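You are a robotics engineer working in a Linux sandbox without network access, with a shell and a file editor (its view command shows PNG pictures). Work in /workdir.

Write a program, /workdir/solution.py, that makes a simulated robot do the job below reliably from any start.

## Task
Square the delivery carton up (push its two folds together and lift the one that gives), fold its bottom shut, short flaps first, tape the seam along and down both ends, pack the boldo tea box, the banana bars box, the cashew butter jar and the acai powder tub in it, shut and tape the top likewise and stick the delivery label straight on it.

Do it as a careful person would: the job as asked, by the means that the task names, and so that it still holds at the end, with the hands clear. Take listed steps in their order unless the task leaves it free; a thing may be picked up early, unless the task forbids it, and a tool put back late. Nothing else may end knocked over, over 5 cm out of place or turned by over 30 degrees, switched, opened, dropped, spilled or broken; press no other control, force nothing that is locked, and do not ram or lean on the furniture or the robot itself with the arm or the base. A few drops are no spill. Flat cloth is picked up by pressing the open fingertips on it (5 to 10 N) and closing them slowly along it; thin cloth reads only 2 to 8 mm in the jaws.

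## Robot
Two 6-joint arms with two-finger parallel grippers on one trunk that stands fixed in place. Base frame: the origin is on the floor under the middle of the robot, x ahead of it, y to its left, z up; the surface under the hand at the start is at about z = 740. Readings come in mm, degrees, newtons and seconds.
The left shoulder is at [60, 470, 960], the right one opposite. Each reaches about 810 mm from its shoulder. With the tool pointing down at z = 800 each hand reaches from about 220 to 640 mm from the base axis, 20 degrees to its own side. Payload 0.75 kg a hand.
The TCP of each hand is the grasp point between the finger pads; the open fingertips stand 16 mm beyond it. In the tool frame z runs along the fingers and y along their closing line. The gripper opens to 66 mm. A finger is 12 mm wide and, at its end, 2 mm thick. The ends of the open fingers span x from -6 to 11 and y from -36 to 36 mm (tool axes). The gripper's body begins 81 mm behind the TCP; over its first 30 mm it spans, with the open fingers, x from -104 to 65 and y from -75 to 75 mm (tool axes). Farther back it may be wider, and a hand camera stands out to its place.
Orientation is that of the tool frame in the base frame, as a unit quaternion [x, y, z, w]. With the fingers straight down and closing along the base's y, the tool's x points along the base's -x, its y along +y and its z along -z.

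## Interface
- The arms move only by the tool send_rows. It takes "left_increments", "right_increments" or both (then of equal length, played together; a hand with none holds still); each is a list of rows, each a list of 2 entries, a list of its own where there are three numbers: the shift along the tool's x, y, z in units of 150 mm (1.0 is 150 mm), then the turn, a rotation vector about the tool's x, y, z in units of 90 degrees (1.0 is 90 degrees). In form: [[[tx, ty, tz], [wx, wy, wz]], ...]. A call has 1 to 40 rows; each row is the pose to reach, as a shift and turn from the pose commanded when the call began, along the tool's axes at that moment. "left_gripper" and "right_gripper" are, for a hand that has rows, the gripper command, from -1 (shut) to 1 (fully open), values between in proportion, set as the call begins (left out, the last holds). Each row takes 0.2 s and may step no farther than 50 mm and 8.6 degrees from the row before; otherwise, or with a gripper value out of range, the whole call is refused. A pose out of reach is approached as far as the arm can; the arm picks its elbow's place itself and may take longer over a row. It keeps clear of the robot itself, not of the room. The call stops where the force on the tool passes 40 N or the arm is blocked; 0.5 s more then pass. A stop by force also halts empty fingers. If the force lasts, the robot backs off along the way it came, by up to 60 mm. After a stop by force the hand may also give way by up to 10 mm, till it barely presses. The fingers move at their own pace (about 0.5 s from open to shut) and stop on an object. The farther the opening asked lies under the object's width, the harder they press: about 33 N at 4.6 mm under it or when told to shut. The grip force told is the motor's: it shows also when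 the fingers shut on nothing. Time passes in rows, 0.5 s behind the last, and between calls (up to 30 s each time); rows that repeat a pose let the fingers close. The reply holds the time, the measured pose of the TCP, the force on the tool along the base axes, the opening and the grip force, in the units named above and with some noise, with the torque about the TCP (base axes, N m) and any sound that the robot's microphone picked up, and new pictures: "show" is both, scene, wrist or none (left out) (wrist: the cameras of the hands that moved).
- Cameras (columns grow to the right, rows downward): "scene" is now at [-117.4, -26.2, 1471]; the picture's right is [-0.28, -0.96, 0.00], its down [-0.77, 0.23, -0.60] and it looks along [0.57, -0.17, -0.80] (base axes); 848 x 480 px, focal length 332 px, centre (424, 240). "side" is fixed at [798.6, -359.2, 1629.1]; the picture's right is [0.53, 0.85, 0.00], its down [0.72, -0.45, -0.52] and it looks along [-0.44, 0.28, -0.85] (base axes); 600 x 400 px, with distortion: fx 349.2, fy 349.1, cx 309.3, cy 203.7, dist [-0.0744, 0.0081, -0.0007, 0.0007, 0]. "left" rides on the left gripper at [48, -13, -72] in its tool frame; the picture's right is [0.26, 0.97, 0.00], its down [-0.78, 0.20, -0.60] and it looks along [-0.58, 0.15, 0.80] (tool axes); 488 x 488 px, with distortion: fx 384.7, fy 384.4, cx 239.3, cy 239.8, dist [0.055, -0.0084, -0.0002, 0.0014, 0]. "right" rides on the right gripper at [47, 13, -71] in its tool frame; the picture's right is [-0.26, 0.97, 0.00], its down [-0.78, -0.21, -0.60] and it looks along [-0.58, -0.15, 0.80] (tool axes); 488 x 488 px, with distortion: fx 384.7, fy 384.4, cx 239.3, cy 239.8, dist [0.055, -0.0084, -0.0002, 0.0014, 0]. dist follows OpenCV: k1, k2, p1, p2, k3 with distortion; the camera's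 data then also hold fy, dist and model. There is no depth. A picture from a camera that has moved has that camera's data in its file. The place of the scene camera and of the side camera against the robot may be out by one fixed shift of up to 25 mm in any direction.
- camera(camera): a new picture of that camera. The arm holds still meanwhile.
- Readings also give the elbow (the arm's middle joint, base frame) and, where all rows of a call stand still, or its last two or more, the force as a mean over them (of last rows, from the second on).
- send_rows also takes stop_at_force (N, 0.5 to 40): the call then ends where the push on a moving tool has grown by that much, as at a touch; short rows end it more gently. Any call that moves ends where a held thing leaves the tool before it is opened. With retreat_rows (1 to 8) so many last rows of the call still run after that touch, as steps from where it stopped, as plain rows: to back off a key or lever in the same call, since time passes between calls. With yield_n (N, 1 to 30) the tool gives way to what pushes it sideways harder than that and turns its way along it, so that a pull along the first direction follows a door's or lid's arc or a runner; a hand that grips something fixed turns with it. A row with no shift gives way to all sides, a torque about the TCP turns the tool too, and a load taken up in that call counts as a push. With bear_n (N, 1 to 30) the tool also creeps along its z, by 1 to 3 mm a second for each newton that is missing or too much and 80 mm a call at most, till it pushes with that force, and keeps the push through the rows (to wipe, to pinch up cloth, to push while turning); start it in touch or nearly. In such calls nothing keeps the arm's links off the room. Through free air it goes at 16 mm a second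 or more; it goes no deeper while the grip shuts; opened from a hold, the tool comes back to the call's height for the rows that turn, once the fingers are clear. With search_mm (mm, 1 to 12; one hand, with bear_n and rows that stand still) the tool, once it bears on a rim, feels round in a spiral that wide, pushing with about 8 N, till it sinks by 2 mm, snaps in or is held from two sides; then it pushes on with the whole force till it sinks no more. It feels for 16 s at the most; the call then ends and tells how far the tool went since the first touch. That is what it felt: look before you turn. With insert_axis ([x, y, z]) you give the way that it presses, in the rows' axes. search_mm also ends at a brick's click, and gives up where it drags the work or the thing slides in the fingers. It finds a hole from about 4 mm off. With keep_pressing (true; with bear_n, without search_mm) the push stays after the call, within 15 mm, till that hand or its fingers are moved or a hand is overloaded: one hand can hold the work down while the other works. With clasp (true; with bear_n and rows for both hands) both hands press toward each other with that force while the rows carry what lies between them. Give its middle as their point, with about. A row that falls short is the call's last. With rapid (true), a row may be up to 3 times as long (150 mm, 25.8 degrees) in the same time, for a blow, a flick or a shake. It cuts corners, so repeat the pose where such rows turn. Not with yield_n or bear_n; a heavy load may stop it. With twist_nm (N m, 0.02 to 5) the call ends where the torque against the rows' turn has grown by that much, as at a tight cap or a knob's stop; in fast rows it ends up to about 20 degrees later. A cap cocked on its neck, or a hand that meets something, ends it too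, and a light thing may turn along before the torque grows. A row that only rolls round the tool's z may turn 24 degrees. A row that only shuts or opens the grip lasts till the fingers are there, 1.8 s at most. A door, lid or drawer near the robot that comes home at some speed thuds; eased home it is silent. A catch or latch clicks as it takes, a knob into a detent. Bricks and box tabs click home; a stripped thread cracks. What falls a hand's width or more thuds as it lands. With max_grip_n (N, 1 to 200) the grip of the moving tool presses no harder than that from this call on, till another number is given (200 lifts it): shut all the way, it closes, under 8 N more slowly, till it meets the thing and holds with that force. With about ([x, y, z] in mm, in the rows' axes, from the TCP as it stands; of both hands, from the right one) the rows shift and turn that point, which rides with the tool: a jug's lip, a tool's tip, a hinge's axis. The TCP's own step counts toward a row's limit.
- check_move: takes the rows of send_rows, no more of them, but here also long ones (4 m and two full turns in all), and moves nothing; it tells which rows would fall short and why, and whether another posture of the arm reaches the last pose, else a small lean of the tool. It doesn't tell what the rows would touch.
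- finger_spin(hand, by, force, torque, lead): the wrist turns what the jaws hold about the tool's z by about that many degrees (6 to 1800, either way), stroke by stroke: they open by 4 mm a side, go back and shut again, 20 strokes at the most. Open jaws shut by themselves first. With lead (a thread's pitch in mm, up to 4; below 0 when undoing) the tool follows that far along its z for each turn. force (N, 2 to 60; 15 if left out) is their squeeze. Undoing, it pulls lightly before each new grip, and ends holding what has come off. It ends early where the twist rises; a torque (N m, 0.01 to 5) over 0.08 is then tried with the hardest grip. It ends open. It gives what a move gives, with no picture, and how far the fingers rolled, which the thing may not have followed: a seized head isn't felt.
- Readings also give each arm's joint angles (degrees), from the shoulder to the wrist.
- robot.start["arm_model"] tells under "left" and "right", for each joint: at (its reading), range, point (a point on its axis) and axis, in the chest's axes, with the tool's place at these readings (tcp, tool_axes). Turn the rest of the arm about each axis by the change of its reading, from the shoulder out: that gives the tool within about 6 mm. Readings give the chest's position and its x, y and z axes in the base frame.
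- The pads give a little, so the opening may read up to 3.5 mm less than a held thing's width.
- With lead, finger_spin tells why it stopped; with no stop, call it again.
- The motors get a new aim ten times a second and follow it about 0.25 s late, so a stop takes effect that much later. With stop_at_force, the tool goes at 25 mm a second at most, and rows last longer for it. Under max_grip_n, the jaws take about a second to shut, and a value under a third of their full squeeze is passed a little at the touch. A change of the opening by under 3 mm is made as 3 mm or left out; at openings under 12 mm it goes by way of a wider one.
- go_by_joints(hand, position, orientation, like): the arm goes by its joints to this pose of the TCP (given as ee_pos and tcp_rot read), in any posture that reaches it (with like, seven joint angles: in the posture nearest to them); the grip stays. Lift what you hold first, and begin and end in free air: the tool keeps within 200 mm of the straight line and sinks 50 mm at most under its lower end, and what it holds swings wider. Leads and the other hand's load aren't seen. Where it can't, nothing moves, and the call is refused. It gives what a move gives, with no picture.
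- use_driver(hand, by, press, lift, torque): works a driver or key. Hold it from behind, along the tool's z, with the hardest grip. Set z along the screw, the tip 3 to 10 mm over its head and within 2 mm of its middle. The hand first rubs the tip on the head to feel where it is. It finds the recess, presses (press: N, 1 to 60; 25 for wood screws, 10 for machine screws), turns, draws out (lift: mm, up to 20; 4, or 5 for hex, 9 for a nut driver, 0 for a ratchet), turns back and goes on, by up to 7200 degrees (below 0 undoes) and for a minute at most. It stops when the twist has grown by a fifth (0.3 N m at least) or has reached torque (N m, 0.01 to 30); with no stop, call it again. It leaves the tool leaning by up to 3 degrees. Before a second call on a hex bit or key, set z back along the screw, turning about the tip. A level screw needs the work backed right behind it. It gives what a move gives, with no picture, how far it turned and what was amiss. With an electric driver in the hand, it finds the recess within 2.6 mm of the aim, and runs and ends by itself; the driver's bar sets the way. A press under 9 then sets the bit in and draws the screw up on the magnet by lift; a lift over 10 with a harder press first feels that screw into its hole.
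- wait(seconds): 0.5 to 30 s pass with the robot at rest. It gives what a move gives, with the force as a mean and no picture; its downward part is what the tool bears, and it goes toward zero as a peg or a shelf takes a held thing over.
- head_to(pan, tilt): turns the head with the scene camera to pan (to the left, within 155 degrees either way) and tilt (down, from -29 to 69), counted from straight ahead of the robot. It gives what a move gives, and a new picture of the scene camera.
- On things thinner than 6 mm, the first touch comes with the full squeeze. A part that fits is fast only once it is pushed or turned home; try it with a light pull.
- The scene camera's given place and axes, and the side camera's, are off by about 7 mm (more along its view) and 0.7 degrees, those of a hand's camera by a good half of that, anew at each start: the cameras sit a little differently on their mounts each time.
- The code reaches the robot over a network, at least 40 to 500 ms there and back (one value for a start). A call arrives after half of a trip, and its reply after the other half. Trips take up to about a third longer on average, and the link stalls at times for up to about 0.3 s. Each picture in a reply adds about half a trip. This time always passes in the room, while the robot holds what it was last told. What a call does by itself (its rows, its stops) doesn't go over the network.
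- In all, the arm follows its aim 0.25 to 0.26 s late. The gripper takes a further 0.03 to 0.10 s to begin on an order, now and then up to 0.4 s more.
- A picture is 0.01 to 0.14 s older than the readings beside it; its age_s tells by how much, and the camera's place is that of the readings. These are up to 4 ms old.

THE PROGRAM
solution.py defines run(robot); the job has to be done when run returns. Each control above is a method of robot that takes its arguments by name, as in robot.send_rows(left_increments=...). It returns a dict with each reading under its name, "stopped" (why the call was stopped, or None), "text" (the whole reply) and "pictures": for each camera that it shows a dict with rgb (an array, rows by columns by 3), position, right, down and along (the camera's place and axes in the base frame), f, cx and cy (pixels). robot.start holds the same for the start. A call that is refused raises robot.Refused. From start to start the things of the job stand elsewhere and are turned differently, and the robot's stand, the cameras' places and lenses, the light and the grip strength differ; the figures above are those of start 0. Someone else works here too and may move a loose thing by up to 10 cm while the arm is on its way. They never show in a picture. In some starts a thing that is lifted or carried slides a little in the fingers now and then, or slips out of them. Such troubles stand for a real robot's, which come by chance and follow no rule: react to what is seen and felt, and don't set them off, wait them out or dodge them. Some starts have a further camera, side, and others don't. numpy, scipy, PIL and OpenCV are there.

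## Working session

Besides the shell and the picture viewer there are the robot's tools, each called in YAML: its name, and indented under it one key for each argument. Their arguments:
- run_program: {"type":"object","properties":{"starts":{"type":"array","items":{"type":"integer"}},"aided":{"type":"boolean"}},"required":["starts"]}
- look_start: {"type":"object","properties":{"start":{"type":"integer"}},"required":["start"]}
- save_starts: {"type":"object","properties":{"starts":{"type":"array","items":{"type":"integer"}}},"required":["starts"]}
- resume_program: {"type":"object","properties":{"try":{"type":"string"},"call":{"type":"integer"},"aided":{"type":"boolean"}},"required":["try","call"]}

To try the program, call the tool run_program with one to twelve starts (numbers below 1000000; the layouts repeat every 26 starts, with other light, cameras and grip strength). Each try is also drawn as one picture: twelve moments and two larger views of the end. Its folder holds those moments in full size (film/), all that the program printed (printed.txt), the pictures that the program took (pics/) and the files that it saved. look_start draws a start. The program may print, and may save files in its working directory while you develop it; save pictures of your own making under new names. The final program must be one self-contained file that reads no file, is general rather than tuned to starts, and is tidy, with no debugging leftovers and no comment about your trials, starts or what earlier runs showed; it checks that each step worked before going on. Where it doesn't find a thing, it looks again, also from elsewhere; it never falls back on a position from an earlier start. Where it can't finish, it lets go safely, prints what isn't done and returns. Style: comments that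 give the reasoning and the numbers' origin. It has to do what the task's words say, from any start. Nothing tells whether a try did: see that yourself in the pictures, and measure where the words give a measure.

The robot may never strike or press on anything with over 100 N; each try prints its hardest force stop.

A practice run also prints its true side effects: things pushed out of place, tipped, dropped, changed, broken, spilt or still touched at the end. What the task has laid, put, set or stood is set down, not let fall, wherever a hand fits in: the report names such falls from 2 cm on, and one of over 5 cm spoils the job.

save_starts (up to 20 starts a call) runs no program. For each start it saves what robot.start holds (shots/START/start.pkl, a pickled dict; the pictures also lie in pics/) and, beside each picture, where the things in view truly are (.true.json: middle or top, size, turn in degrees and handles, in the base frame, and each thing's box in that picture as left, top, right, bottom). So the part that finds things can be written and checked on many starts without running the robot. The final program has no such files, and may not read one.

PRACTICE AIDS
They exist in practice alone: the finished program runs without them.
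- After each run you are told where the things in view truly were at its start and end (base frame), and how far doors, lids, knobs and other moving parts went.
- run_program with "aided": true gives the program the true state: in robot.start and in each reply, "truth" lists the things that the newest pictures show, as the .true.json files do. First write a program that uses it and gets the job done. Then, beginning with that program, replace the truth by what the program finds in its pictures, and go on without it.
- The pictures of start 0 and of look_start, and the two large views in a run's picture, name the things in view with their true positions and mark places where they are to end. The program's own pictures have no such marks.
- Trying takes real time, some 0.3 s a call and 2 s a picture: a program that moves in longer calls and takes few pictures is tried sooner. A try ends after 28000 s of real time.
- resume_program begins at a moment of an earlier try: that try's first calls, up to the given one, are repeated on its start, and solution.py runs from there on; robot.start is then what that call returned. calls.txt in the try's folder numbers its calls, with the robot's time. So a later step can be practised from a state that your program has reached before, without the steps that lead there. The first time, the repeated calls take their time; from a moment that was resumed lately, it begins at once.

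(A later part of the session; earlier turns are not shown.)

run_program:
  starts: [78,79,80,81,82,83,84,85,86,87,88,89]

```text
start 78: the program ran to its end; ended at 783 s after 397 calls; force stops 7, the hardest at 45 N; side effects: none; picture: runs/091_start78/film.png
truly, at the start (base frame, mm): delivery carton middle [384.0, -190.0, 742.0], turned -92.0 degrees; boldo tea box middle [259.0, 185.0, 770.0], turned 67.0 degrees; delivery carton inside top [339.0, -188.0, 818.0], turned -92.0 degrees; banana bars box middle [415.0, 51.0, 761.0], turned -15.0 degrees; cashew butter jar middle [389.0, 217.0, 773.0], turned 52.0 degrees; acai powder tub middle [558.0, -55.0, 777.0], turned 93.0 degrees; delivery label middle [535.0, 95.0, 815.0], turned -87.0 degrees; delivery carton left bottom flap middle [300.0, -152.0, 748.0], turned to 0.0 degrees (shut 90.0, open 0.0); delivery carton front bottom flap middle [295.0, -187.0, 742.0], turned to 0.0 degrees (shut 90.0, open 0.0); delivery carton left wall middle [385.0, -154.0, 748.0], turned to 2.0 degrees (shut 90.0, open 0.0); delivery carton left top flap middle [470.0, -157.0, 748.0], turned to 0.0 degrees (shut 90.0, open 0.0); delivery carton back bottom flap middle [290.0, -336.0, 751.0], turned to 0.0 degrees (shut 90.0, open 0.0); delivery carton front top flap middle [472.0, -193.0, 742.0], turned to 0.0 degrees (shut 90.0, open 0.0); delivery carton back wall middle [379.0, -339.0, 751.0], turned to 178.0 degrees (shut 90.0, open 0.0); delivery carton right bottom flap middle [293.0, -372.0, 744.0], turned to -0.0 degrees (shut 90.0, open 0.0); delivery carton right wall middle [377.0, -375.0, 744.0], turned to 2.0 degrees (shut 90.0, open 0.0)
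truly, at the end (base frame, mm): delivery carton middle [468.0, -60.0, 866.0], turned 151.0 degrees; boldo tea box middle [259.0, 185.0, 770.0], turned 67.0 degrees; delivery carton inside top [431.0, -127.0, 911.0], turned 151.0 degrees; banana bars box middle [439.0, 361.0, 761.0], turned 10.0 degrees; cashew butter jar middle [389.0, 217.0, 773.0], turned 52.0 degrees; acai powder tub middle [342.0, 365.0, 777.0], turned 75.0 degrees; delivery label middle [535.0, 95.0, 815.0], turned -87.0 degrees; delivery carton back bottom flap middle [408.0, -168.0, 941.0], turned to 52.1 degrees (shut 90.0, open 0.0); delivery carton left bottom flap middle [496.0, -162.0, 915.0], turned to 87.2 degrees (shut 90.0, open 0.0)
truly, parts that move: delivery carton left bottom flap turns from 90 (shut) to 0 (open) degrees: 0 at the start, 0 to 105.2 on the way, 87.2 at the end; delivery carton front bottom flap turns from 90 (shut) to 0 (open) degrees: 0 at the start, 0 to 90.3 on the way, 51.8 at the end; delivery carton left wall turns from 90 (shut) to 0 (open) degrees: 2 at the start, 2 to 135 on the way, 89.7 at the end; delivery carton left top flap turns from 90 (shut) to 0 (open) degrees: 0 at the start, 0 to 1.4 on the way, 1.3 at the end; delivery carton back bottom flap turns from 90 (shut) to 0 (open) degrees: 0 at the start, -2.9 to 90.3 on the way, 52.1 at the end; delivery carton front top flap turns from 90 (shut) to 0 (open) degrees: 0 at the start, -3.4 to 2.2 on the way, 2 at the end; delivery carton back wall turns from 90 (shut) to 0 (open) degrees: 178 at the start, 45 to 178 on the way, 90.3 at the end; delivery carton right bottom flap turns from 90 (shut) to 0 (open) degrees: -0 at the start, -0 to 99.3 on the way, 87.2 at the end
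Gave up, as a move was stopped: stopped in row 4 (right hand): the force on the tool passed its limit at 40 N (the readings are from after the stop); the commanded pose is now the measured one. Not done: tape the bottom; turn the carton over; pack the boldo tea box; pack the banana bars box; pack the cashew butter jar; pack the acai powder tub; shut the top; tape the top; stick the label on.

start 79: the program ran to its end; ended at 1233 s after 693 calls; force stops 0; side effects: none; picture: runs/091_start79/film.png
truly, at the start (base frame, mm): boldo tea box middle [357.0, -25.0, 770.0], turned 172.0 degrees; delivery carton inside top [395.0, -187.0, 818.0], turned -102.0 degrees; banana bars box middle [502.0, 0.0, 761.0], turned 114.0 degrees; cashew butter jar middle [419.0, 119.0, 773.0], turned 64.0 degrees; acai powder tub middle [509.0, 125.0, 777.0], turned -25.0 degrees; delivery label middle [618.0, 61.0, 815.0], turned -102.0 degrees; delivery carton back wall middle [407.0, -343.0, 751.0], turned to 178.0 degrees (shut 90.0, open 0.0); delivery carton back bottom flap middle [320.0, -325.0, 751.0], turned to 0.0 degrees (shut 90.0, open 0.0); delivery carton back top flap middle [494.0, -362.0, 751.0], turned to 0.0 degrees (shut 90.0, open 0.0); delivery carton front bottom flap middle [352.0, -178.0, 742.0], turned to 0.0 degrees (shut 90.0, open 0.0); delivery carton left wall middle [447.0, -163.0, 748.0], turned to 2.0 degrees (shut 90.0, open 0.0); delivery carton left bottom flap middle [364.0, -145.0, 748.0], turned to 0.0 degrees (shut 90.0, open 0.0); delivery carton front top flap middle [526.0, -216.0, 742.0], turned to 0.0 degrees (shut 90.0, open 0.0); delivery carton left top flap middle [530.0, -181.0, 748.0], turned to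 0.0 degrees (shut 90.0, open 0.0); green tape gun middle [370.0, -582.0, 769.0], turned -2.0 degrees; leaflet middle [715.0, -334.0, 873.0], turned -102.0 degrees
truly, at the end (base frame, mm): delivery carton middle [471.0, -73.0, 792.0], turned -27.0 degrees; boldo tea box middle [379.0, -101.0, 777.0], turned 60.0 degrees; banana bars box middle [491.0, -156.0, 768.0], turned 64.0 degrees; cashew butter jar middle [416.0, -174.0, 776.0], turned -113.0 degrees; acai powder tub middle [449.0, -107.0, 781.0], turned -77.0 degrees; delivery label middle [444.0, -105.0, 845.0], turned -118.0 degrees; green tape gun middle [383.0, -584.0, 769.0], turned 2.0 degrees
truly, parts that move: delivery carton back wall turns from 90 (shut) to 0 (open) degrees: 178 at the start, 45 to 178 on the way, 91.3 at the end; delivery carton back bottom flap turns from 90 (shut) to 0 (open) degrees: 0 at the start, -3.1 to 90.3 on the way, 90 at the end; delivery carton back top flap turns from 90 (shut) to 0 (open) degrees: 0 at the start, -5.1 to 90.3 on the way, 90.2 at the end; delivery carton front bottom flap turns from 90 (shut) to 0 (open) degrees: 0 at the start, 0 to 90.3 on the way, 90 at the end; delivery carton left wall turns from 90 (shut) to 0 (open) degrees: 2 at the start, 2 to 135 on the way, 88.7 at the end; delivery carton left bottom flap turns from 90 (shut) to 0 (open) degrees: 0 at the start, 0 to 106.9 on the way, 89.7 at the end; delivery carton front top flap turns from 90 (shut) to 0 (open) degrees: 0 at the start, -5 to 90.3 on the way, 90.3 at the end; delivery carton left top flap turns from 90 (shut) to 0 (open) degrees: 0 at the start, 0 to 94.6 on the way, 90 at the end

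start 80: the program ran to its end; ended at 1306 s after 629 calls; force stops 0; side effects: none; picture: runs/091_start80/film.png
truly, at the start (base frame, mm): delivery carton middle [515.0, -51.0, 742.0], turned -74.0 degrees; boldo tea box middle [318.0, 165.0, 770.0], turned -28.0 degrees; delivery carton inside top [473.0, -63.0, 818.0], turned -74.0 degrees; banana bars box middle [440.0, 120.0, 761.0], turned 83.0 degrees; cashew butter jar middle [306.0, 310.0, 773.0], turned 152.0 degrees; acai powder tub middle [414.0, 368.0, 777.0], turned 67.0 degrees; delivery label middle [561.0, 186.0, 815.0], turned -52.0 degrees; delivery carton left bottom flap middle [424.0, -41.0, 748.0], turned to 0.0 degrees (shut 90.0, open 0.0); delivery carton front bottom flap middle [430.0, -76.0, 742.0], turned to 0.0 degrees (shut 90.0, open 0.0); delivery carton left wall middle [506.0, -17.0, 748.0], turned to 2.0 degrees (shut 90.0, open 0.0); delivery carton back bottom flap middle [472.0, -220.0, 751.0], turned to 0.0 degrees (shut 90.0, open 0.0); label feeder middle [582.0, 203.0, 777.0], turned -52.0 degrees; delivery carton right bottom flap middle [485.0, -252.0, 744.0], turned to -0.0 degrees (shut 90.0, open 0.0); delivery carton back wall middle [557.0, -195.0, 751.0], turned to 178.0 degrees (shut 90.0, open 0.0); delivery carton left top flap middle [587.0, 6.0, 748.0], turned to 0.0 degrees (shut 90.0, open 0.0); delivery carton front top flap middle [601.0, -26.0, 742.0], turned to 0.0 degrees (shut 90.0, open 0.0)
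truly, at the end (base frame, mm): boldo tea box middle [386.0, -105.0, 777.0], turned -121.0 degrees; delivery carton inside top [441.0, -150.0, 748.0], turned -29.0 degrees; banana bars box middle [498.0, -164.0, 768.0], turned 62.0 degrees; cashew butter jar middle [424.0, -182.0, 776.0], turned 111.0 degrees; acai powder tub middle [458.0, -116.0, 781.0], turned 59.0 degrees; delivery label middle [454.0, -117.0, 845.0], turned -118.0 degrees
truly, parts that move: delivery carton left bottom flap turns from 90 (shut) to 0 (open) degrees: 0 at the start, 0 to 103.5 on the way, 89.7 at the end; delivery carton front bottom flap turns from 90 (shut) to 0 (open) degrees: 0 at the start, -1 to 90.4 on the way, 90 at the end; delivery carton left wall turns from 90 (shut) to 0 (open) degrees: 2 at the start, 2 to 135 on the way, 87.6 at the end; delivery carton back bottom flap turns from 90 (shut) to 0 (open) degrees: 0 at the start, -2.9 to 90.3 on the way, 90 at the end; delivery carton right bottom flap turns from 90 (shut) to 0 (open) degrees: -0 at the start, -0 to 101.1 on the way, 89.7 at the end; delivery carton back wall turns from 90 (shut) to 0 (open) degrees: 178 at the start, 45 to 178 on the way, 92.4 at the end; delivery carton left top flap turns from 90 (shut) to 0 (open) degrees: 0 at the start, -0.8 to 96.9 on the way, 90 at the end; delivery carton front top flap turns from 90 (shut) to 0 (open) degrees: 0 at the start, -5 to 90.3 on the way, 90.3 at the end

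start 81: the program ran to its end; ended at 1161 s after 630 calls; force stops 0; side effects: none; picture: runs/091_start81/film.png
truly, at the start (base frame, mm): delivery carton middle [359.0, -195.0, 742.0], turned -80.0 degrees; boldo tea box middle [349.0, 46.0, 770.0], turned -91.0 degrees; delivery carton inside top [315.0, -202.0, 818.0], turned -80.0 degrees; banana bars box middle [524.0, -2.0, 761.0], turned -13.0 degrees; cashew butter jar middle [309.0, 182.0, 773.0], turned 19.0 degrees; acai powder tub middle [392.0, 177.0, 777.0], turned -7.0 degrees; delivery label middle [555.0, 121.0, 815.0], turned -70.0 degrees; label feeder middle [580.0, 130.0, 777.0], turned -70.0 degrees; delivery carton left wall middle [353.0, -160.0, 748.0], turned to 2.0 degrees (shut 90.0, open 0.0); delivery carton left top flap middle [436.0, -146.0, 748.0], turned to 0.0 degrees (shut 90.0, open 0.0); delivery carton left bottom flap middle [269.0, -175.0, 748.0], turned to 0.0 degrees (shut 90.0, open 0.0); delivery carton front top flap middle [446.0, -180.0, 742.0], turned to 0.0 degrees (shut 90.0, open 0.0); delivery carton front bottom flap middle [271.0, -210.0, 742.0], turned to 0.0 degrees (shut 90.0, open 0.0); delivery carton back wall middle [384.0, -342.0, 751.0], turned to 178.0 degrees (shut 90.0, open 0.0); delivery carton back bottom flap middle [297.0, -358.0, 751.0], turned to 0.0 degrees (shut 90.0, open 0.0); delivery carton back top flap middle [472.0, -327.0, 751.0], turned to 0.0 degrees (shut 90.0, open 0.0)
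truly, at the end (base frame, mm): delivery carton middle [471.0, -71.0, 792.0], turned -26.0 degrees; boldo tea box middle [380.0, -101.0, 777.0], turned -119.0 degrees; delivery carton inside top [437.0, -140.0, 748.0], turned -26.0 degrees; banana bars box middle [495.0, -153.0, 768.0], turned -114.0 degrees; cashew butter jar middle [421.0, -173.0, 776.0], turned -41.0 degrees; acai powder tub middle [450.0, -106.0, 781.0], turned 93.0 degrees; delivery label middle [449.0, -111.0, 845.0], turned -116.0 degrees
truly, parts that move: delivery carton left wall turns from 90 (shut) to 0 (open) degrees: 2 at the start, 2 to 135 on the way, 88.2 at the end; delivery carton left top flap turns from 90 (shut) to 0 (open) degrees: 0 at the start, -0.2 to 97.9 on the way, 90 at the end; delivery carton left bottom flap turns from 90 (shut) to 0 (open) degrees: 0 at the start, 0 to 105.5 on the way, 89.7 at the end; delivery carton front top flap turns from 90 (shut) to 0 (open) degrees: 0 at the start, -5.1 to 90.3 on the way, 90.3 at the end; delivery carton front bottom flap turns from 90 (shut) to 0 (open) degrees: 0 at the start, 0 to 90.3 on the way, 90 at the end; delivery carton back wall turns from 90 (shut) to 0 (open) degrees: 178 at the start, 45 to 178 on the way, 91.8 at the end; delivery carton back bottom flap turns from 90 (shut) to 0 (open) degrees: 0 at the start, -2.6 to 90.3 on the way, 90 at the end; delivery carton back top flap turns from 90 (shut) to 0 (open) degrees: 0 at the start, -0.4 to 90.3 on the way, 90.2 at the end

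start 82: the program ran to its end; ended at 1256 s after 657 calls; force stops 0; side effects: none; picture: runs/091_start82/film.png
truly, at the start (base frame, mm): delivery carton middle [342.0, -188.0, 742.0], turned -92.0 degrees; boldo tea box middle [301.0, 87.0, 770.0], turned 76.0 degrees; delivery carton inside top [297.0, -186.0, 818.0], turned -92.0 degrees; banana bars box middle [373.0, -23.0, 761.0], turned 0.0 degrees; cashew butter jar middle [477.0, -22.0, 773.0], turned -114.0 degrees; acai powder tub middle [413.0, 158.0, 777.0], turned 64.0 degrees; delivery label middle [580.0, 87.0, 815.0], turned -71.0 degrees; delivery carton back top flap middle [426.0, -340.0, 751.0], turned to 0.0 degrees (shut 90.0, open 0.0); delivery carton back wall middle [337.0, -338.0, 751.0], turned to 178.0 degrees (shut 90.0, open 0.0); delivery carton front top flap middle [431.0, -191.0, 742.0], turned to 0.0 degrees (shut 90.0, open 0.0); delivery carton left wall middle [343.0, -153.0, 748.0], turned to 2.0 degrees (shut 90.0, open 0.0); delivery carton back bottom flap middle [248.0, -335.0, 751.0], turned to 0.0 degrees (shut 90.0, open 0.0); delivery carton left top flap middle [428.0, -155.0, 748.0], turned to 0.0 degrees (shut 90.0, open 0.0); delivery carton left bottom flap middle [258.0, -150.0, 748.0], turned to 0.0 degrees (shut 90.0, open 0.0); label feeder middle [605.0, 95.0, 777.0], turned -71.0 degrees; delivery carton front bottom flap middle [253.0, -185.0, 742.0], turned to 0.0 degrees (shut 90.0, open 0.0)
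truly, at the end (base frame, mm): delivery carton middle [472.0, -80.0, 793.0], turned -28.0 degrees; boldo tea box middle [382.0, -102.0, 777.0], turned 60.0 degrees; delivery carton inside top [436.0, -147.0, 748.0], turned -28.0 degrees; banana bars box middle [490.0, -163.0, 768.0], turned -118.0 degrees; cashew butter jar middle [416.0, -178.0, 776.0], turned 14.0 degrees; acai powder tub middle [452.0, -114.0, 781.0], turned 101.0 degrees; delivery label middle [446.0, -116.0, 845.0], turned -117.0 degrees; green tape gun middle [424.0, -603.0, 769.0], turned 13.0 degrees
truly, parts that move: delivery carton back top flap turns from 90 (shut) to 0 (open) degrees: 0 at the start, -0.9 to 90.3 on the way, 90.2 at the end; delivery carton back wall turns from 90 (shut) to 0 (open) degrees: 178 at the start, 45 to 178 on the way, 92 at the end; delivery carton front top flap turns from 90 (shut) to 0 (open) degrees: 0 at the start, -5.5 to 90.3 on the way, 90.2 at the end; delivery carton left wall turns from 90 (shut) to 0 (open) degrees: 2 at the start, 2 to 135 on the way, 88 at the end; delivery carton back bottom flap turns from 90 (shut) to 0 (open) degrees: 0 at the start, -2.8 to 90.3 on the way, 90 at the end; delivery carton left top flap turns from 90 (shut) to 0 (open) degrees: 0 at the start, -1 to 94.1 on the way, 89.9 at the end; delivery carton left bottom flap turns from 90 (shut) to 0 (open) degrees: 0 at the start, 0 to 102.2 on the way, 89.7 at the end; delivery carton front bottom flap turns from 90 (shut) to 0 (open) degrees: 0 at the start, -0.8 to 90.3 on the way, 90 at the end

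start 83: the program ran to its end; ended at 1136 s after 625 calls; force stops 0; side effects: none; picture: runs/091_start83/film.png
truly, at the start (base frame, mm): delivery carton middle [419.0, -202.0, 742.0], turned -69.0 degrees; boldo tea box middle [361.0, 120.0, 770.0], turned -33.0 degrees; delivery carton inside top [377.0, -218.0, 818.0], turned -69.0 degrees; banana bars box middle [484.0, 0.0, 761.0], turned 174.0 degrees; cashew butter jar middle [399.0, 293.0, 773.0], turned 91.0 degrees; acai powder tub middle [469.0, 193.0, 777.0], turned 145.0 degrees; delivery label middle [596.0, 134.0, 815.0], turned -77.0 degrees; delivery carton left bottom flap middle [327.0, -200.0, 748.0], turned to 0.0 degrees (shut 90.0, open 0.0); delivery carton front bottom flap middle [336.0, -234.0, 742.0], turned to 0.0 degrees (shut 90.0, open 0.0); delivery carton left wall middle [407.0, -170.0, 748.0], turned to 2.0 degrees (shut 90.0, open 0.0); delivery carton left top flap middle [486.0, -139.0, 748.0], turned to 0.0 degrees (shut 90.0, open 0.0); label feeder middle [621.0, 140.0, 777.0], turned -77.0 degrees; delivery carton front top flap middle [502.0, -171.0, 742.0], turned to 0.0 degrees (shut 90.0, open 0.0); delivery carton back bottom flap middle [389.0, -374.0, 751.0], turned to 0.0 degrees (shut 90.0, open 0.0); delivery carton back wall middle [473.0, -343.0, 751.0], turned to 178.0 degrees (shut 90.0, open 0.0); delivery carton back top flap middle [556.0, -311.0, 751.0], turned to 0.0 degrees (shut 90.0, open 0.0)
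truly, at the end (base frame, mm): delivery carton middle [472.0, -75.0, 792.0], turned -28.0 degrees; boldo tea box middle [381.0, -95.0, 777.0], turned -121.0 degrees; delivery carton inside top [436.0, -143.0, 748.0], turned -28.0 degrees; banana bars box middle [491.0, -158.0, 768.0], turned 60.0 degrees; cashew butter jar middle [417.0, -178.0, 776.0], turned -145.0 degrees; acai powder tub middle [451.0, -109.0, 781.0], turned 175.0 degrees; delivery label middle [445.0, -109.0, 845.0], turned -116.0 degrees
truly, parts that move: delivery carton left bottom flap turns from 90 (shut) to 0 (open) degrees: 0 at the start, 0 to 104.7 on the way, 89.7 at the end; delivery carton front bottom flap turns from 90 (shut) to 0 (open) degrees: 0 at the start, -0.8 to 90.3 on the way, 90 at the end; delivery carton left wall turns from 90 (shut) to 0 (open) degrees: 2 at the start, 2 to 135 on the way, 87.5 at the end; delivery carton left top flap turns from 90 (shut) to 0 (open) degrees: 0 at the start, -0.8 to 94.7 on the way, 89.9 at the end; delivery carton front top flap turns from 90 (shut) to 0 (open) degrees: 0 at the start, -4.5 to 90.3 on the way, 90.3 at the end; delivery carton back bottom flap turns from 90 (shut) to 0 (open) degrees: 0 at the start, -2.3 to 90.3 on the way, 90 at the end; delivery carton back wall turns from 90 (shut) to 0 (open) degrees: 178 at the start, 45 to 178 on the way, 92.5 at the end; delivery carton back top flap turns from 90 (shut) to 0 (open) degrees: 0 at the start, -1.1 to 90.3 on the way, 90.2 at the end

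start 84: the program ran to its end; ended at 771 s after 331 calls; force stops 0; side effects: none; picture: runs/091_start84/film.png
truly, at the start (base frame, mm): boldo tea box middle [333.0, 29.0, 770.0], turned 166.0 degrees; delivery carton inside top [421.0, -263.0, 818.0], turned -119.0 degrees; banana bars box middle [427.0, -89.0, 761.0], turned 172.0 degrees; cashew butter jar middle [307.0, 166.0, 773.0], turned 167.0 degrees; acai powder tub middle [512.0, 145.0, 777.0], turned 1.0 degrees; delivery label middle [513.0, 19.0, 815.0], turned -93.0 degrees; delivery carton back bottom flap middle [309.0, -372.0, 751.0], turned to 0.0 degrees (shut 90.0, open 0.0); label feeder middle [539.0, 18.0, 777.0], turned -93.0 degrees; delivery carton back wall middle [386.0, -416.0, 751.0], turned to 178.0 degrees (shut 90.0, open 0.0); delivery carton front bottom flap middle [382.0, -242.0, 742.0], turned to 0.0 degrees (shut 90.0, open 0.0); delivery carton right bottom flap middle [295.0, -405.0, 744.0], turned to -0.0 degrees (shut 90.0, open 0.0); delivery carton left bottom flap middle [403.0, -213.0, 748.0], turned to 0.0 degrees (shut 90.0, open 0.0); delivery carton right wall middle [369.0, -447.0, 744.0], turned to 2.0 degrees (shut 90.0, open 0.0); delivery carton left wall middle [477.0, -254.0, 748.0], turned to 2.0 degrees (shut 90.0, open 0.0); delivery carton back top flap middle [464.0, -459.0, 751.0], turned to 0.0 degrees (shut 90.0, open 0.0); delivery carton right top flap middle [443.0, -488.0, 744.0], turned to -0.0 degrees (shut 90.0, open 0.0)
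truly, at the end (base frame, mm): delivery carton middle [521.0, -108.0, 866.0], turned 158.0 degrees; boldo tea box middle [349.0, 306.0, 770.0], turned 175.0 degrees; delivery carton inside top [493.0, -179.0, 911.0], turned 158.0 degrees; banana bars box middle [525.0, 282.0, 761.0], turned -171.0 degrees; cashew butter jar middle [307.0, 166.0, 773.0], turned 167.0 degrees; acai powder tub middle [512.0, 145.0, 777.0], turned 1.0 degrees; delivery label middle [513.0, 19.0, 815.0], turned -93.0 degrees; delivery carton back bottom flap middle [454.0, -247.0, 955.0], turned to -1.4 degrees (shut 90.0, open 0.0); delivery carton back wall middle [454.0, -246.0, 866.0], turned to 94.5 degrees (shut 90.0, open 0.0); delivery carton right bottom flap middle [381.0, -134.0, 951.0], turned to -5.2 degrees (shut 90.0, open 0.0); delivery carton left bottom flap middle [566.0, -205.0, 938.0], turned to 49.7 degrees (shut 90.0, open 0.0)
truly, parts that move: delivery carton back bottom flap turns from 90 (shut) to 0 (open) degrees: 0 at the start, -3.5 to 0.8 on the way, -1.4 at the end; delivery carton back wall turns from 90 (shut) to 0 (open) degrees: 178 at the start, 45 to 178 on the way, 94.5 at the end; delivery carton front bottom flap turns from 90 (shut) to 0 (open) degrees: 0 at the start, -7.1 to 1.2 on the way, -1.4 at the end; delivery carton right bottom flap turns from 90 (shut) to 0 (open) degrees: -0 at the start, -16.6 to 21.3 on the way, -5.2 at the end; delivery carton left bottom flap turns from 90 (shut) to 0 (open) degrees: 0 at the start, 0 to 96.6 on the way, 49.7 at the end; delivery carton right wall turns from 90 (shut) to 0 (open) degrees: 2 at the start, 2 to 135 on the way, 85.5 at the end; delivery carton left wall turns from 90 (shut) to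 0 (open) degrees: 2 at the start, 2 to 135 on the way, 85.5 at the end; delivery carton back top flap turns from 90 (shut) to 0 (open) degrees: 0 at the start, -9.8 to 2.7 on the way, 0.2 at the end
Gave up, as the carton does not show. Not done: shut the bottom; tape the bottom; turn the carton over; pack the boldo tea box; pack the banana bars box; pack the cashew butter jar; pack the acai powder tub; shut the top; tape the top; stick the label on.

start 85: the program ran to its end; ended at 1197 s after 671 calls; force stops 0; side effects: none; picture: runs/091_start85/film.png
truly, at the start (base frame, mm): delivery carton middle [438.0, -309.0, 742.0], turned -110.0 degrees; boldo tea box middle [347.0, -28.0, 770.0], turned -78.0 degrees; delivery carton inside top [396.0, -294.0, 818.0], turned -110.0 degrees; banana bars box middle [447.0, -5.0, 761.0], turned 104.0 degrees; cashew butter jar middle [470.0, 106.0, 773.0], turned -88.0 degrees; acai powder tub middle [427.0, 206.0, 777.0], turned -84.0 degrees; delivery label middle [602.0, -29.0, 815.0], turned -64.0 degrees; delivery carton front bottom flap middle [354.0, -279.0, 742.0], turned to 0.0 degrees (shut 90.0, open 0.0); delivery carton left bottom flap middle [370.0, -247.0, 748.0], turned to 0.0 degrees (shut 90.0, open 0.0); delivery carton back bottom flap middle [302.0, -419.0, 751.0], turned to 0.0 degrees (shut 90.0, open 0.0); delivery carton left wall middle [450.0, -276.0, 748.0], turned to 2.0 degrees (shut 90.0, open 0.0); delivery carton back wall middle [386.0, -450.0, 751.0], turned to 178.0 degrees (shut 90.0, open 0.0); label feeder middle [626.0, -18.0, 777.0], turned -64.0 degrees; delivery carton right bottom flap middle [294.0, -454.0, 744.0], turned to -0.0 degrees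 (shut 90.0, open 0.0); delivery carton right wall middle [374.0, -483.0, 744.0], turned to 2.0 degrees (shut 90.0, open 0.0); delivery carton left top flap middle [529.0, -306.0, 748.0], turned to 0.0 degrees (shut 90.0, open 0.0)
truly, at the end (base frame, mm): delivery carton middle [471.0, -79.0, 792.0], turned -28.0 degrees; boldo tea box middle [370.0, -102.0, 777.0], turned -116.0 degrees; delivery carton inside top [435.0, -147.0, 748.0], turned -28.0 degrees; banana bars box middle [491.0, -164.0, 768.0], turned 62.0 degrees; cashew butter jar middle [416.0, -178.0, 776.0], turned 92.0 degrees; acai powder tub middle [448.0, -109.0, 781.0], turned 5.0 degrees; delivery label middle [446.0, -113.0, 845.0], turned -116.0 degrees; delivery carton back top flap middle [423.0, -184.0, 843.0], turned to 90.2 degrees (shut 90.0, open 0.0)
truly, parts that move: delivery carton front bottom flap turns from 90 (shut) to 0 (open) degrees: 0 at the start, 0 to 90.4 on the way, 90 at the end; delivery carton left bottom flap turns from 90 (shut) to 0 (open) degrees: 0 at the start, 0 to 106.7 on the way, 89.7 at the end; delivery carton back bottom flap turns from 90 (shut) to 0 (open) degrees: 0 at the start, -2.6 to 90.3 on the way, 90 at the end; delivery carton left wall turns from 90 (shut) to 0 (open) degrees: 2 at the start, 2 to 135 on the way, 87.5 at the end; delivery carton back wall turns from 90 (shut) to 0 (open) degrees: 178 at the start, 45 to 178 on the way, 92.5 at the end; delivery carton right bottom flap turns from 90 (shut) to 0 (open) degrees: -0 at the start, -0 to 100.8 on the way, 89.7 at the end; delivery carton right wall turns from 90 (shut) to 0 (open) degrees: 2 at the start, 2 to 135 on the way, 87.5 at the end; delivery carton left top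 flap turns from 90 (shut) to 0 (open) degrees: 0 at the start, 0 to 97.8 on the way, 90 at the end

start 86: the program ran to its end; ended at 1194 s after 644 calls; force stops 0; side effects: none; picture: runs/091_start86/film.png
truly, at the start (base frame, mm): delivery carton middle [481.0, -144.0, 742.0], turned -74.0 degrees; boldo tea box middle [329.0, 47.0, 770.0], turned -66.0 degrees; delivery carton inside top [438.0, -156.0, 818.0], turned -74.0 degrees; banana bars box middle [461.0, 230.0, 761.0], turned -167.0 degrees; cashew butter jar middle [445.0, 87.0, 773.0], turned 72.0 degrees; acai powder tub middle [329.0, 262.0, 777.0], turned 134.0 degrees; delivery label middle [643.0, 153.0, 815.0], turned -75.0 degrees; delivery carton left bottom flap middle [390.0, -134.0, 748.0], turned to 0.0 degrees (shut 90.0, open 0.0); delivery carton front bottom flap middle [396.0, -169.0, 742.0], turned to 0.0 degrees (shut 90.0, open 0.0); label feeder middle [668.0, 160.0, 777.0], turned -75.0 degrees; delivery carton left wall middle [471.0, -111.0, 748.0], turned to 2.0 degrees (shut 90.0, open 0.0); delivery carton back bottom flap middle [437.0, -313.0, 751.0], turned to 0.0 degrees (shut 90.0, open 0.0); delivery carton left top flap middle [553.0, -87.0, 748.0], turned to 0.0 degrees (shut 90.0, open 0.0); delivery carton back wall middle [522.0, -288.0, 751.0], turned to 178.0 degrees (shut 90.0, open 0.0); delivery carton front top flap middle [567.0, -120.0, 742.0], turned to 0.0 degrees (shut 90.0, open 0.0); delivery carton back top flap middle [607.0, -264.0, 751.0], turned to 0.0 degrees (shut 90.0, open 0.0)
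truly, at the end (base frame, mm): boldo tea box middle [374.0, -99.0, 777.0], turned -116.0 degrees; delivery carton inside top [433.0, -144.0, 748.0], turned -28.0 degrees; banana bars box middle [490.0, -158.0, 768.0], turned 64.0 degrees; cashew butter jar middle [415.0, -180.0, 776.0], turned -31.0 degrees; acai powder tub middle [447.0, -109.0, 781.0], turned 146.0 degrees; delivery label middle [443.0, -113.0, 845.0], turned -118.0 degrees
truly, parts that move: delivery carton left bottom flap turns from 90 (shut) to 0 (open) degrees: 0 at the start, 0 to 105.4 on the way, 89.7 at the end; delivery carton front bottom flap turns from 90 (shut) to 0 (open) degrees: 0 at the start, -1.5 to 90.3 on the way, 90 at the end; delivery carton left wall turns from 90 (shut) to 0 (open) degrees: 2 at the start, 2 to 135 on the way, 87.5 at the end; delivery carton back bottom flap turns from 90 (shut) to 0 (open) degrees: 0 at the start, -2.6 to 90.3 on the way, 90 at the end; delivery carton left top flap turns from 90 (shut) to 0 (open) degrees: 0 at the start, -0.3 to 96.4 on the way, 90 at the end; delivery carton back wall turns from 90 (shut) to 0 (open) degrees: 178 at the start, 45 to 178 on the way, 92.5 at the end; delivery carton front top flap turns from 90 (shut) to 0 (open) degrees: 0 at the start, -5.1 to 90.3 on the way, 90.3 at the end; delivery carton back top flap turns from 90 (shut) to 0 (open) degrees: 0 at the start, -0.7 to 90.3 on the way, 90.2 at the end

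start 87: the program ran to its end; ended at 1157 s after 638 calls; force stops 0; side effects: none; picture: runs/091_start87/film.png
truly, at the start (base frame, mm): delivery carton middle [510.0, -129.0, 742.0], turned -101.0 degrees; boldo tea box middle [404.0, 315.0, 770.0], turned -38.0 degrees; delivery carton inside top [466.0, -121.0, 818.0], turned -101.0 degrees; banana bars box middle [444.0, 167.0, 761.0], turned 180.0 degrees; cashew butter jar middle [488.0, 85.0, 773.0], turned 94.0 degrees; acai powder tub middle [361.0, 38.0, 777.0], turned -105.0 degrees; delivery label middle [685.0, 147.0, 815.0], turned -89.0 degrees; delivery carton front bottom flap middle [422.0, -112.0, 742.0], turned to 0.0 degrees (shut 90.0, open 0.0); delivery carton left bottom flap middle [433.0, -79.0, 748.0], turned to 0.0 degrees (shut 90.0, open 0.0); delivery carton back bottom flap middle [394.0, -260.0, 751.0], turned to 0.0 degrees (shut 90.0, open 0.0); delivery carton left wall middle [516.0, -94.0, 748.0], turned to 2.0 degrees (shut 90.0, open 0.0); delivery carton back wall middle [482.0, -276.0, 751.0], turned to 178.0 degrees (shut 90.0, open 0.0); delivery carton left top flap middle [600.0, -110.0, 748.0], turned to 0.0 degrees (shut 90.0, open 0.0); delivery carton front top flap middle [597.0, -146.0, 742.0], turned to 0.0 degrees (shut 90.0, open 0.0); delivery carton back top flap middle [569.0, -293.0, 751.0], turned to 0.0 degrees (shut 90.0, open 0.0)
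truly, at the end (base frame, mm): boldo tea box middle [378.0, -97.0, 777.0], turned -117.0 degrees; delivery carton inside top [437.0, -141.0, 748.0], turned -28.0 degrees; banana bars box middle [495.0, -158.0, 768.0], turned 61.0 degrees; cashew butter jar middle [421.0, -173.0, 776.0], turned -4.0 degrees; acai powder tub middle [450.0, -106.0, 781.0], turned -13.0 degrees; delivery label middle [444.0, -110.0, 845.0], turned -118.0 degrees
truly, parts that move: delivery carton front bottom flap turns from 90 (shut) to 0 (open) degrees: 0 at the start, -0.1 to 90.4 on the way, 90 at the end; delivery carton left bottom flap turns from 90 (shut) to 0 (open) degrees: 0 at the start, 0 to 107 on the way, 89.7 at the end; delivery carton back bottom flap turns from 90 (shut) to 0 (open) degrees: 0 at the start, -2.3 to 90.3 on the way, 90 at the end; delivery carton left wall turns from 90 (shut) to 0 (open) degrees: 2 at the start, 2 to 135 on the way, 87.5 at the end; delivery carton back wall turns from 90 (shut) to 0 (open) degrees: 178 at the start, 45 to 178 on the way, 92.5 at the end; delivery carton left top flap turns from 90 (shut) to 0 (open) degrees: 0 at the start, -0.2 to 97.6 on the way, 89.9 at the end; delivery carton front top flap turns from 90 (shut) to 0 (open) degrees: 0 at the start, -3.5 to 90.5 on the way, 90.3 at the end; delivery carton back top flap turns from 90 (shut) to 0 (open) degrees: 0 at the start, -0.8 to 90.3 on the way, 90.2 at the end

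start 88: the program ran to its end; ended at 1384 s after 651 calls; force stops 0; side effects: none; picture: runs/091_start88/film.png
truly, at the start (base frame, mm): boldo tea box middle [445.0, 222.0, 770.0], turned -172.0 degrees; delivery carton inside top [501.0, -190.0, 818.0], turned -89.0 degrees; banana bars box middle [550.0, 33.0, 761.0], turned -116.0 degrees; cashew butter jar middle [375.0, -81.0, 773.0], turned -157.0 degrees; acai powder tub middle [559.0, 241.0, 777.0], turned -137.0 degrees; delivery label middle [663.0, 101.0, 815.0], turned -89.0 degrees; delivery carton left bottom flap middle [460.0, -155.0, 748.0], turned to 0.0 degrees (shut 90.0, open 0.0); delivery carton front bottom flap middle [457.0, -190.0, 742.0], turned to 0.0 degrees (shut 90.0, open 0.0); delivery carton back bottom flap middle [458.0, -340.0, 751.0], turned to 0.0 degrees (shut 90.0, open 0.0); delivery carton left wall middle [545.0, -155.0, 748.0], turned to 2.0 degrees (shut 90.0, open 0.0); delivery carton back wall middle [547.0, -340.0, 751.0], turned to 178.0 degrees (shut 90.0, open 0.0); delivery carton left top flap middle [630.0, -154.0, 748.0], turned to 0.0 degrees (shut 90.0, open 0.0); delivery carton front top flap middle [634.0, -189.0, 742.0], turned to 0.0 degrees (shut 90.0, open 0.0)
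truly, at the end (base frame, mm): delivery carton middle [510.0, -74.0, 792.0], turned -31.0 degrees; boldo tea box middle [421.0, -94.0, 777.0], turned 57.0 degrees; delivery carton inside top [470.0, -140.0, 748.0], turned -31.0 degrees; banana bars box middle [524.0, -161.0, 768.0], turned -121.0 degrees; cashew butter jar middle [453.0, -171.0, 776.0], turned 80.0 degrees; acai powder tub middle [491.0, -109.0, 781.0], turned -51.0 degrees; delivery label middle [481.0, -110.0, 845.0], turned -120.0 degrees
truly, parts that move: delivery carton left bottom flap turns from 90 (shut) to 0 (open) degrees: 0 at the start, 0 to 105.2 on the way, 89.7 at the end; delivery carton front bottom flap turns from 90 (shut) to 0 (open) degrees: 0 at the start, -0.2 to 90.4 on the way, 90 at the end; delivery carton back bottom flap turns from 90 (shut) to 0 (open) degrees: 0 at the start, -2.9 to 90.3 on the way, 90 at the end; delivery carton left wall turns from 90 (shut) to 0 (open) degrees: 2 at the start, 2 to 135 on the way, 87.6 at the end; delivery carton back wall turns from 90 (shut) to 0 (open) degrees: 178 at the start, 45 to 178 on the way, 92.4 at the end; delivery carton left top flap turns from 90 (shut) to 0 (open) degrees: 0 at the start, -0.7 to 96.1 on the way, 90 at the end; delivery carton front top flap turns from 90 (shut) to 0 (open) degrees: 0 at the start, -0.9 to 90.4 on the way, 90.3 at the end; delivery carton back top flap turns from 90 (shut) to 0 (open) degrees: 0 at the start, -1.3 to 90.3 on the way, 90.2 at the end

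start 89: the program ran to its end; ended at 1160 s after 609 calls; force stops 0; side effects: none; picture: runs/091_start89/film.png
truly, at the start (base frame, mm): delivery carton middle [496.0, -88.0, 742.0], turned -84.0 degrees; boldo tea box middle [343.0, 76.0, 770.0], turned -102.0 degrees; delivery carton inside top [451.0, -92.0, 818.0], turned -84.0 degrees; banana bars box middle [532.0, 126.0, 761.0], turned 76.0 degrees; cashew butter jar middle [335.0, 319.0, 773.0], turned 2.0 degrees; acai powder tub middle [355.0, 201.0, 777.0], turned -172.0 degrees; delivery label middle [619.0, 234.0, 815.0], turned -79.0 degrees; delivery carton left bottom flap middle [408.0, -61.0, 748.0], turned to 0.0 degrees (shut 90.0, open 0.0); delivery carton front bottom flap middle [407.0, -96.0, 742.0], turned to 0.0 degrees (shut 90.0, open 0.0); delivery carton back bottom flap middle [422.0, -246.0, 751.0], turned to 0.0 degrees (shut 90.0, open 0.0); delivery carton left wall middle [492.0, -53.0, 748.0], turned to 2.0 degrees (shut 90.0, open 0.0); delivery carton back wall middle [511.0, -237.0, 751.0], turned to 178.0 degrees (shut 90.0, open 0.0); delivery carton left top flap middle [577.0, -44.0, 748.0], turned to 0.0 degrees (shut 90.0, open 0.0); delivery carton front top flap middle [584.0, -79.0, 742.0], turned to 0.0 degrees (shut 90.0, open 0.0); label feeder middle [645.0, 239.0, 777.0], turned -79.0 degrees; delivery carton back top flap middle [599.0, -228.0, 751.0], turned to 0.0 degrees (shut 90.0, open 0.0)
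truly, at the end (base frame, mm): delivery carton middle [474.0, -68.0, 792.0], turned -27.0 degrees; boldo tea box middle [383.0, -98.0, 777.0], turned 61.0 degrees; delivery carton inside top [439.0, -137.0, 748.0], turned -27.0 degrees; banana bars box middle [493.0, -155.0, 768.0], turned 63.0 degrees; cashew butter jar middle [423.0, -171.0, 776.0], turned -151.0 degrees; acai powder tub middle [454.0, -101.0, 781.0], turned -151.0 degrees; delivery label middle [449.0, -109.0, 845.0], turned -117.0 degrees
truly, parts that move: delivery carton left bottom flap turns from 90 (shut) to 0 (open) degrees: 0 at the start, 0 to 102.6 on the way, 89.7 at the end; delivery carton front bottom flap turns from 90 (shut) to 0 (open) degrees: 0 at the start, 0 to 90.3 on the way, 90 at the end; delivery carton back bottom flap turns from 90 (shut) to 0 (open) degrees: 0 at the start, -2.8 to 90.3 on the way, 90 at the end; delivery carton left wall turns from 90 (shut) to 0 (open) degrees: 2 at the start, 2 to 135 on the way, 87.5 at the end; delivery carton back wall turns from 90 (shut) to 0 (open) degrees: 178 at the start, 45 to 178 on the way, 92.5 at the end; delivery carton left top flap turns from 90 (shut) to 0 (open) degrees: 0 at the start, -0.6 to 94.7 on the way, 90 at the end; delivery carton front top flap turns from 90 (shut) to 0 (open) degrees: 0 at the start, -4.5 to 90.3 on the way, 90.3 at the end; delivery carton back top flap turns from 90 (shut) to 0 (open) degrees: 0 at the start, -1.3 to 90.3 on the way, 90.2 at the end
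```

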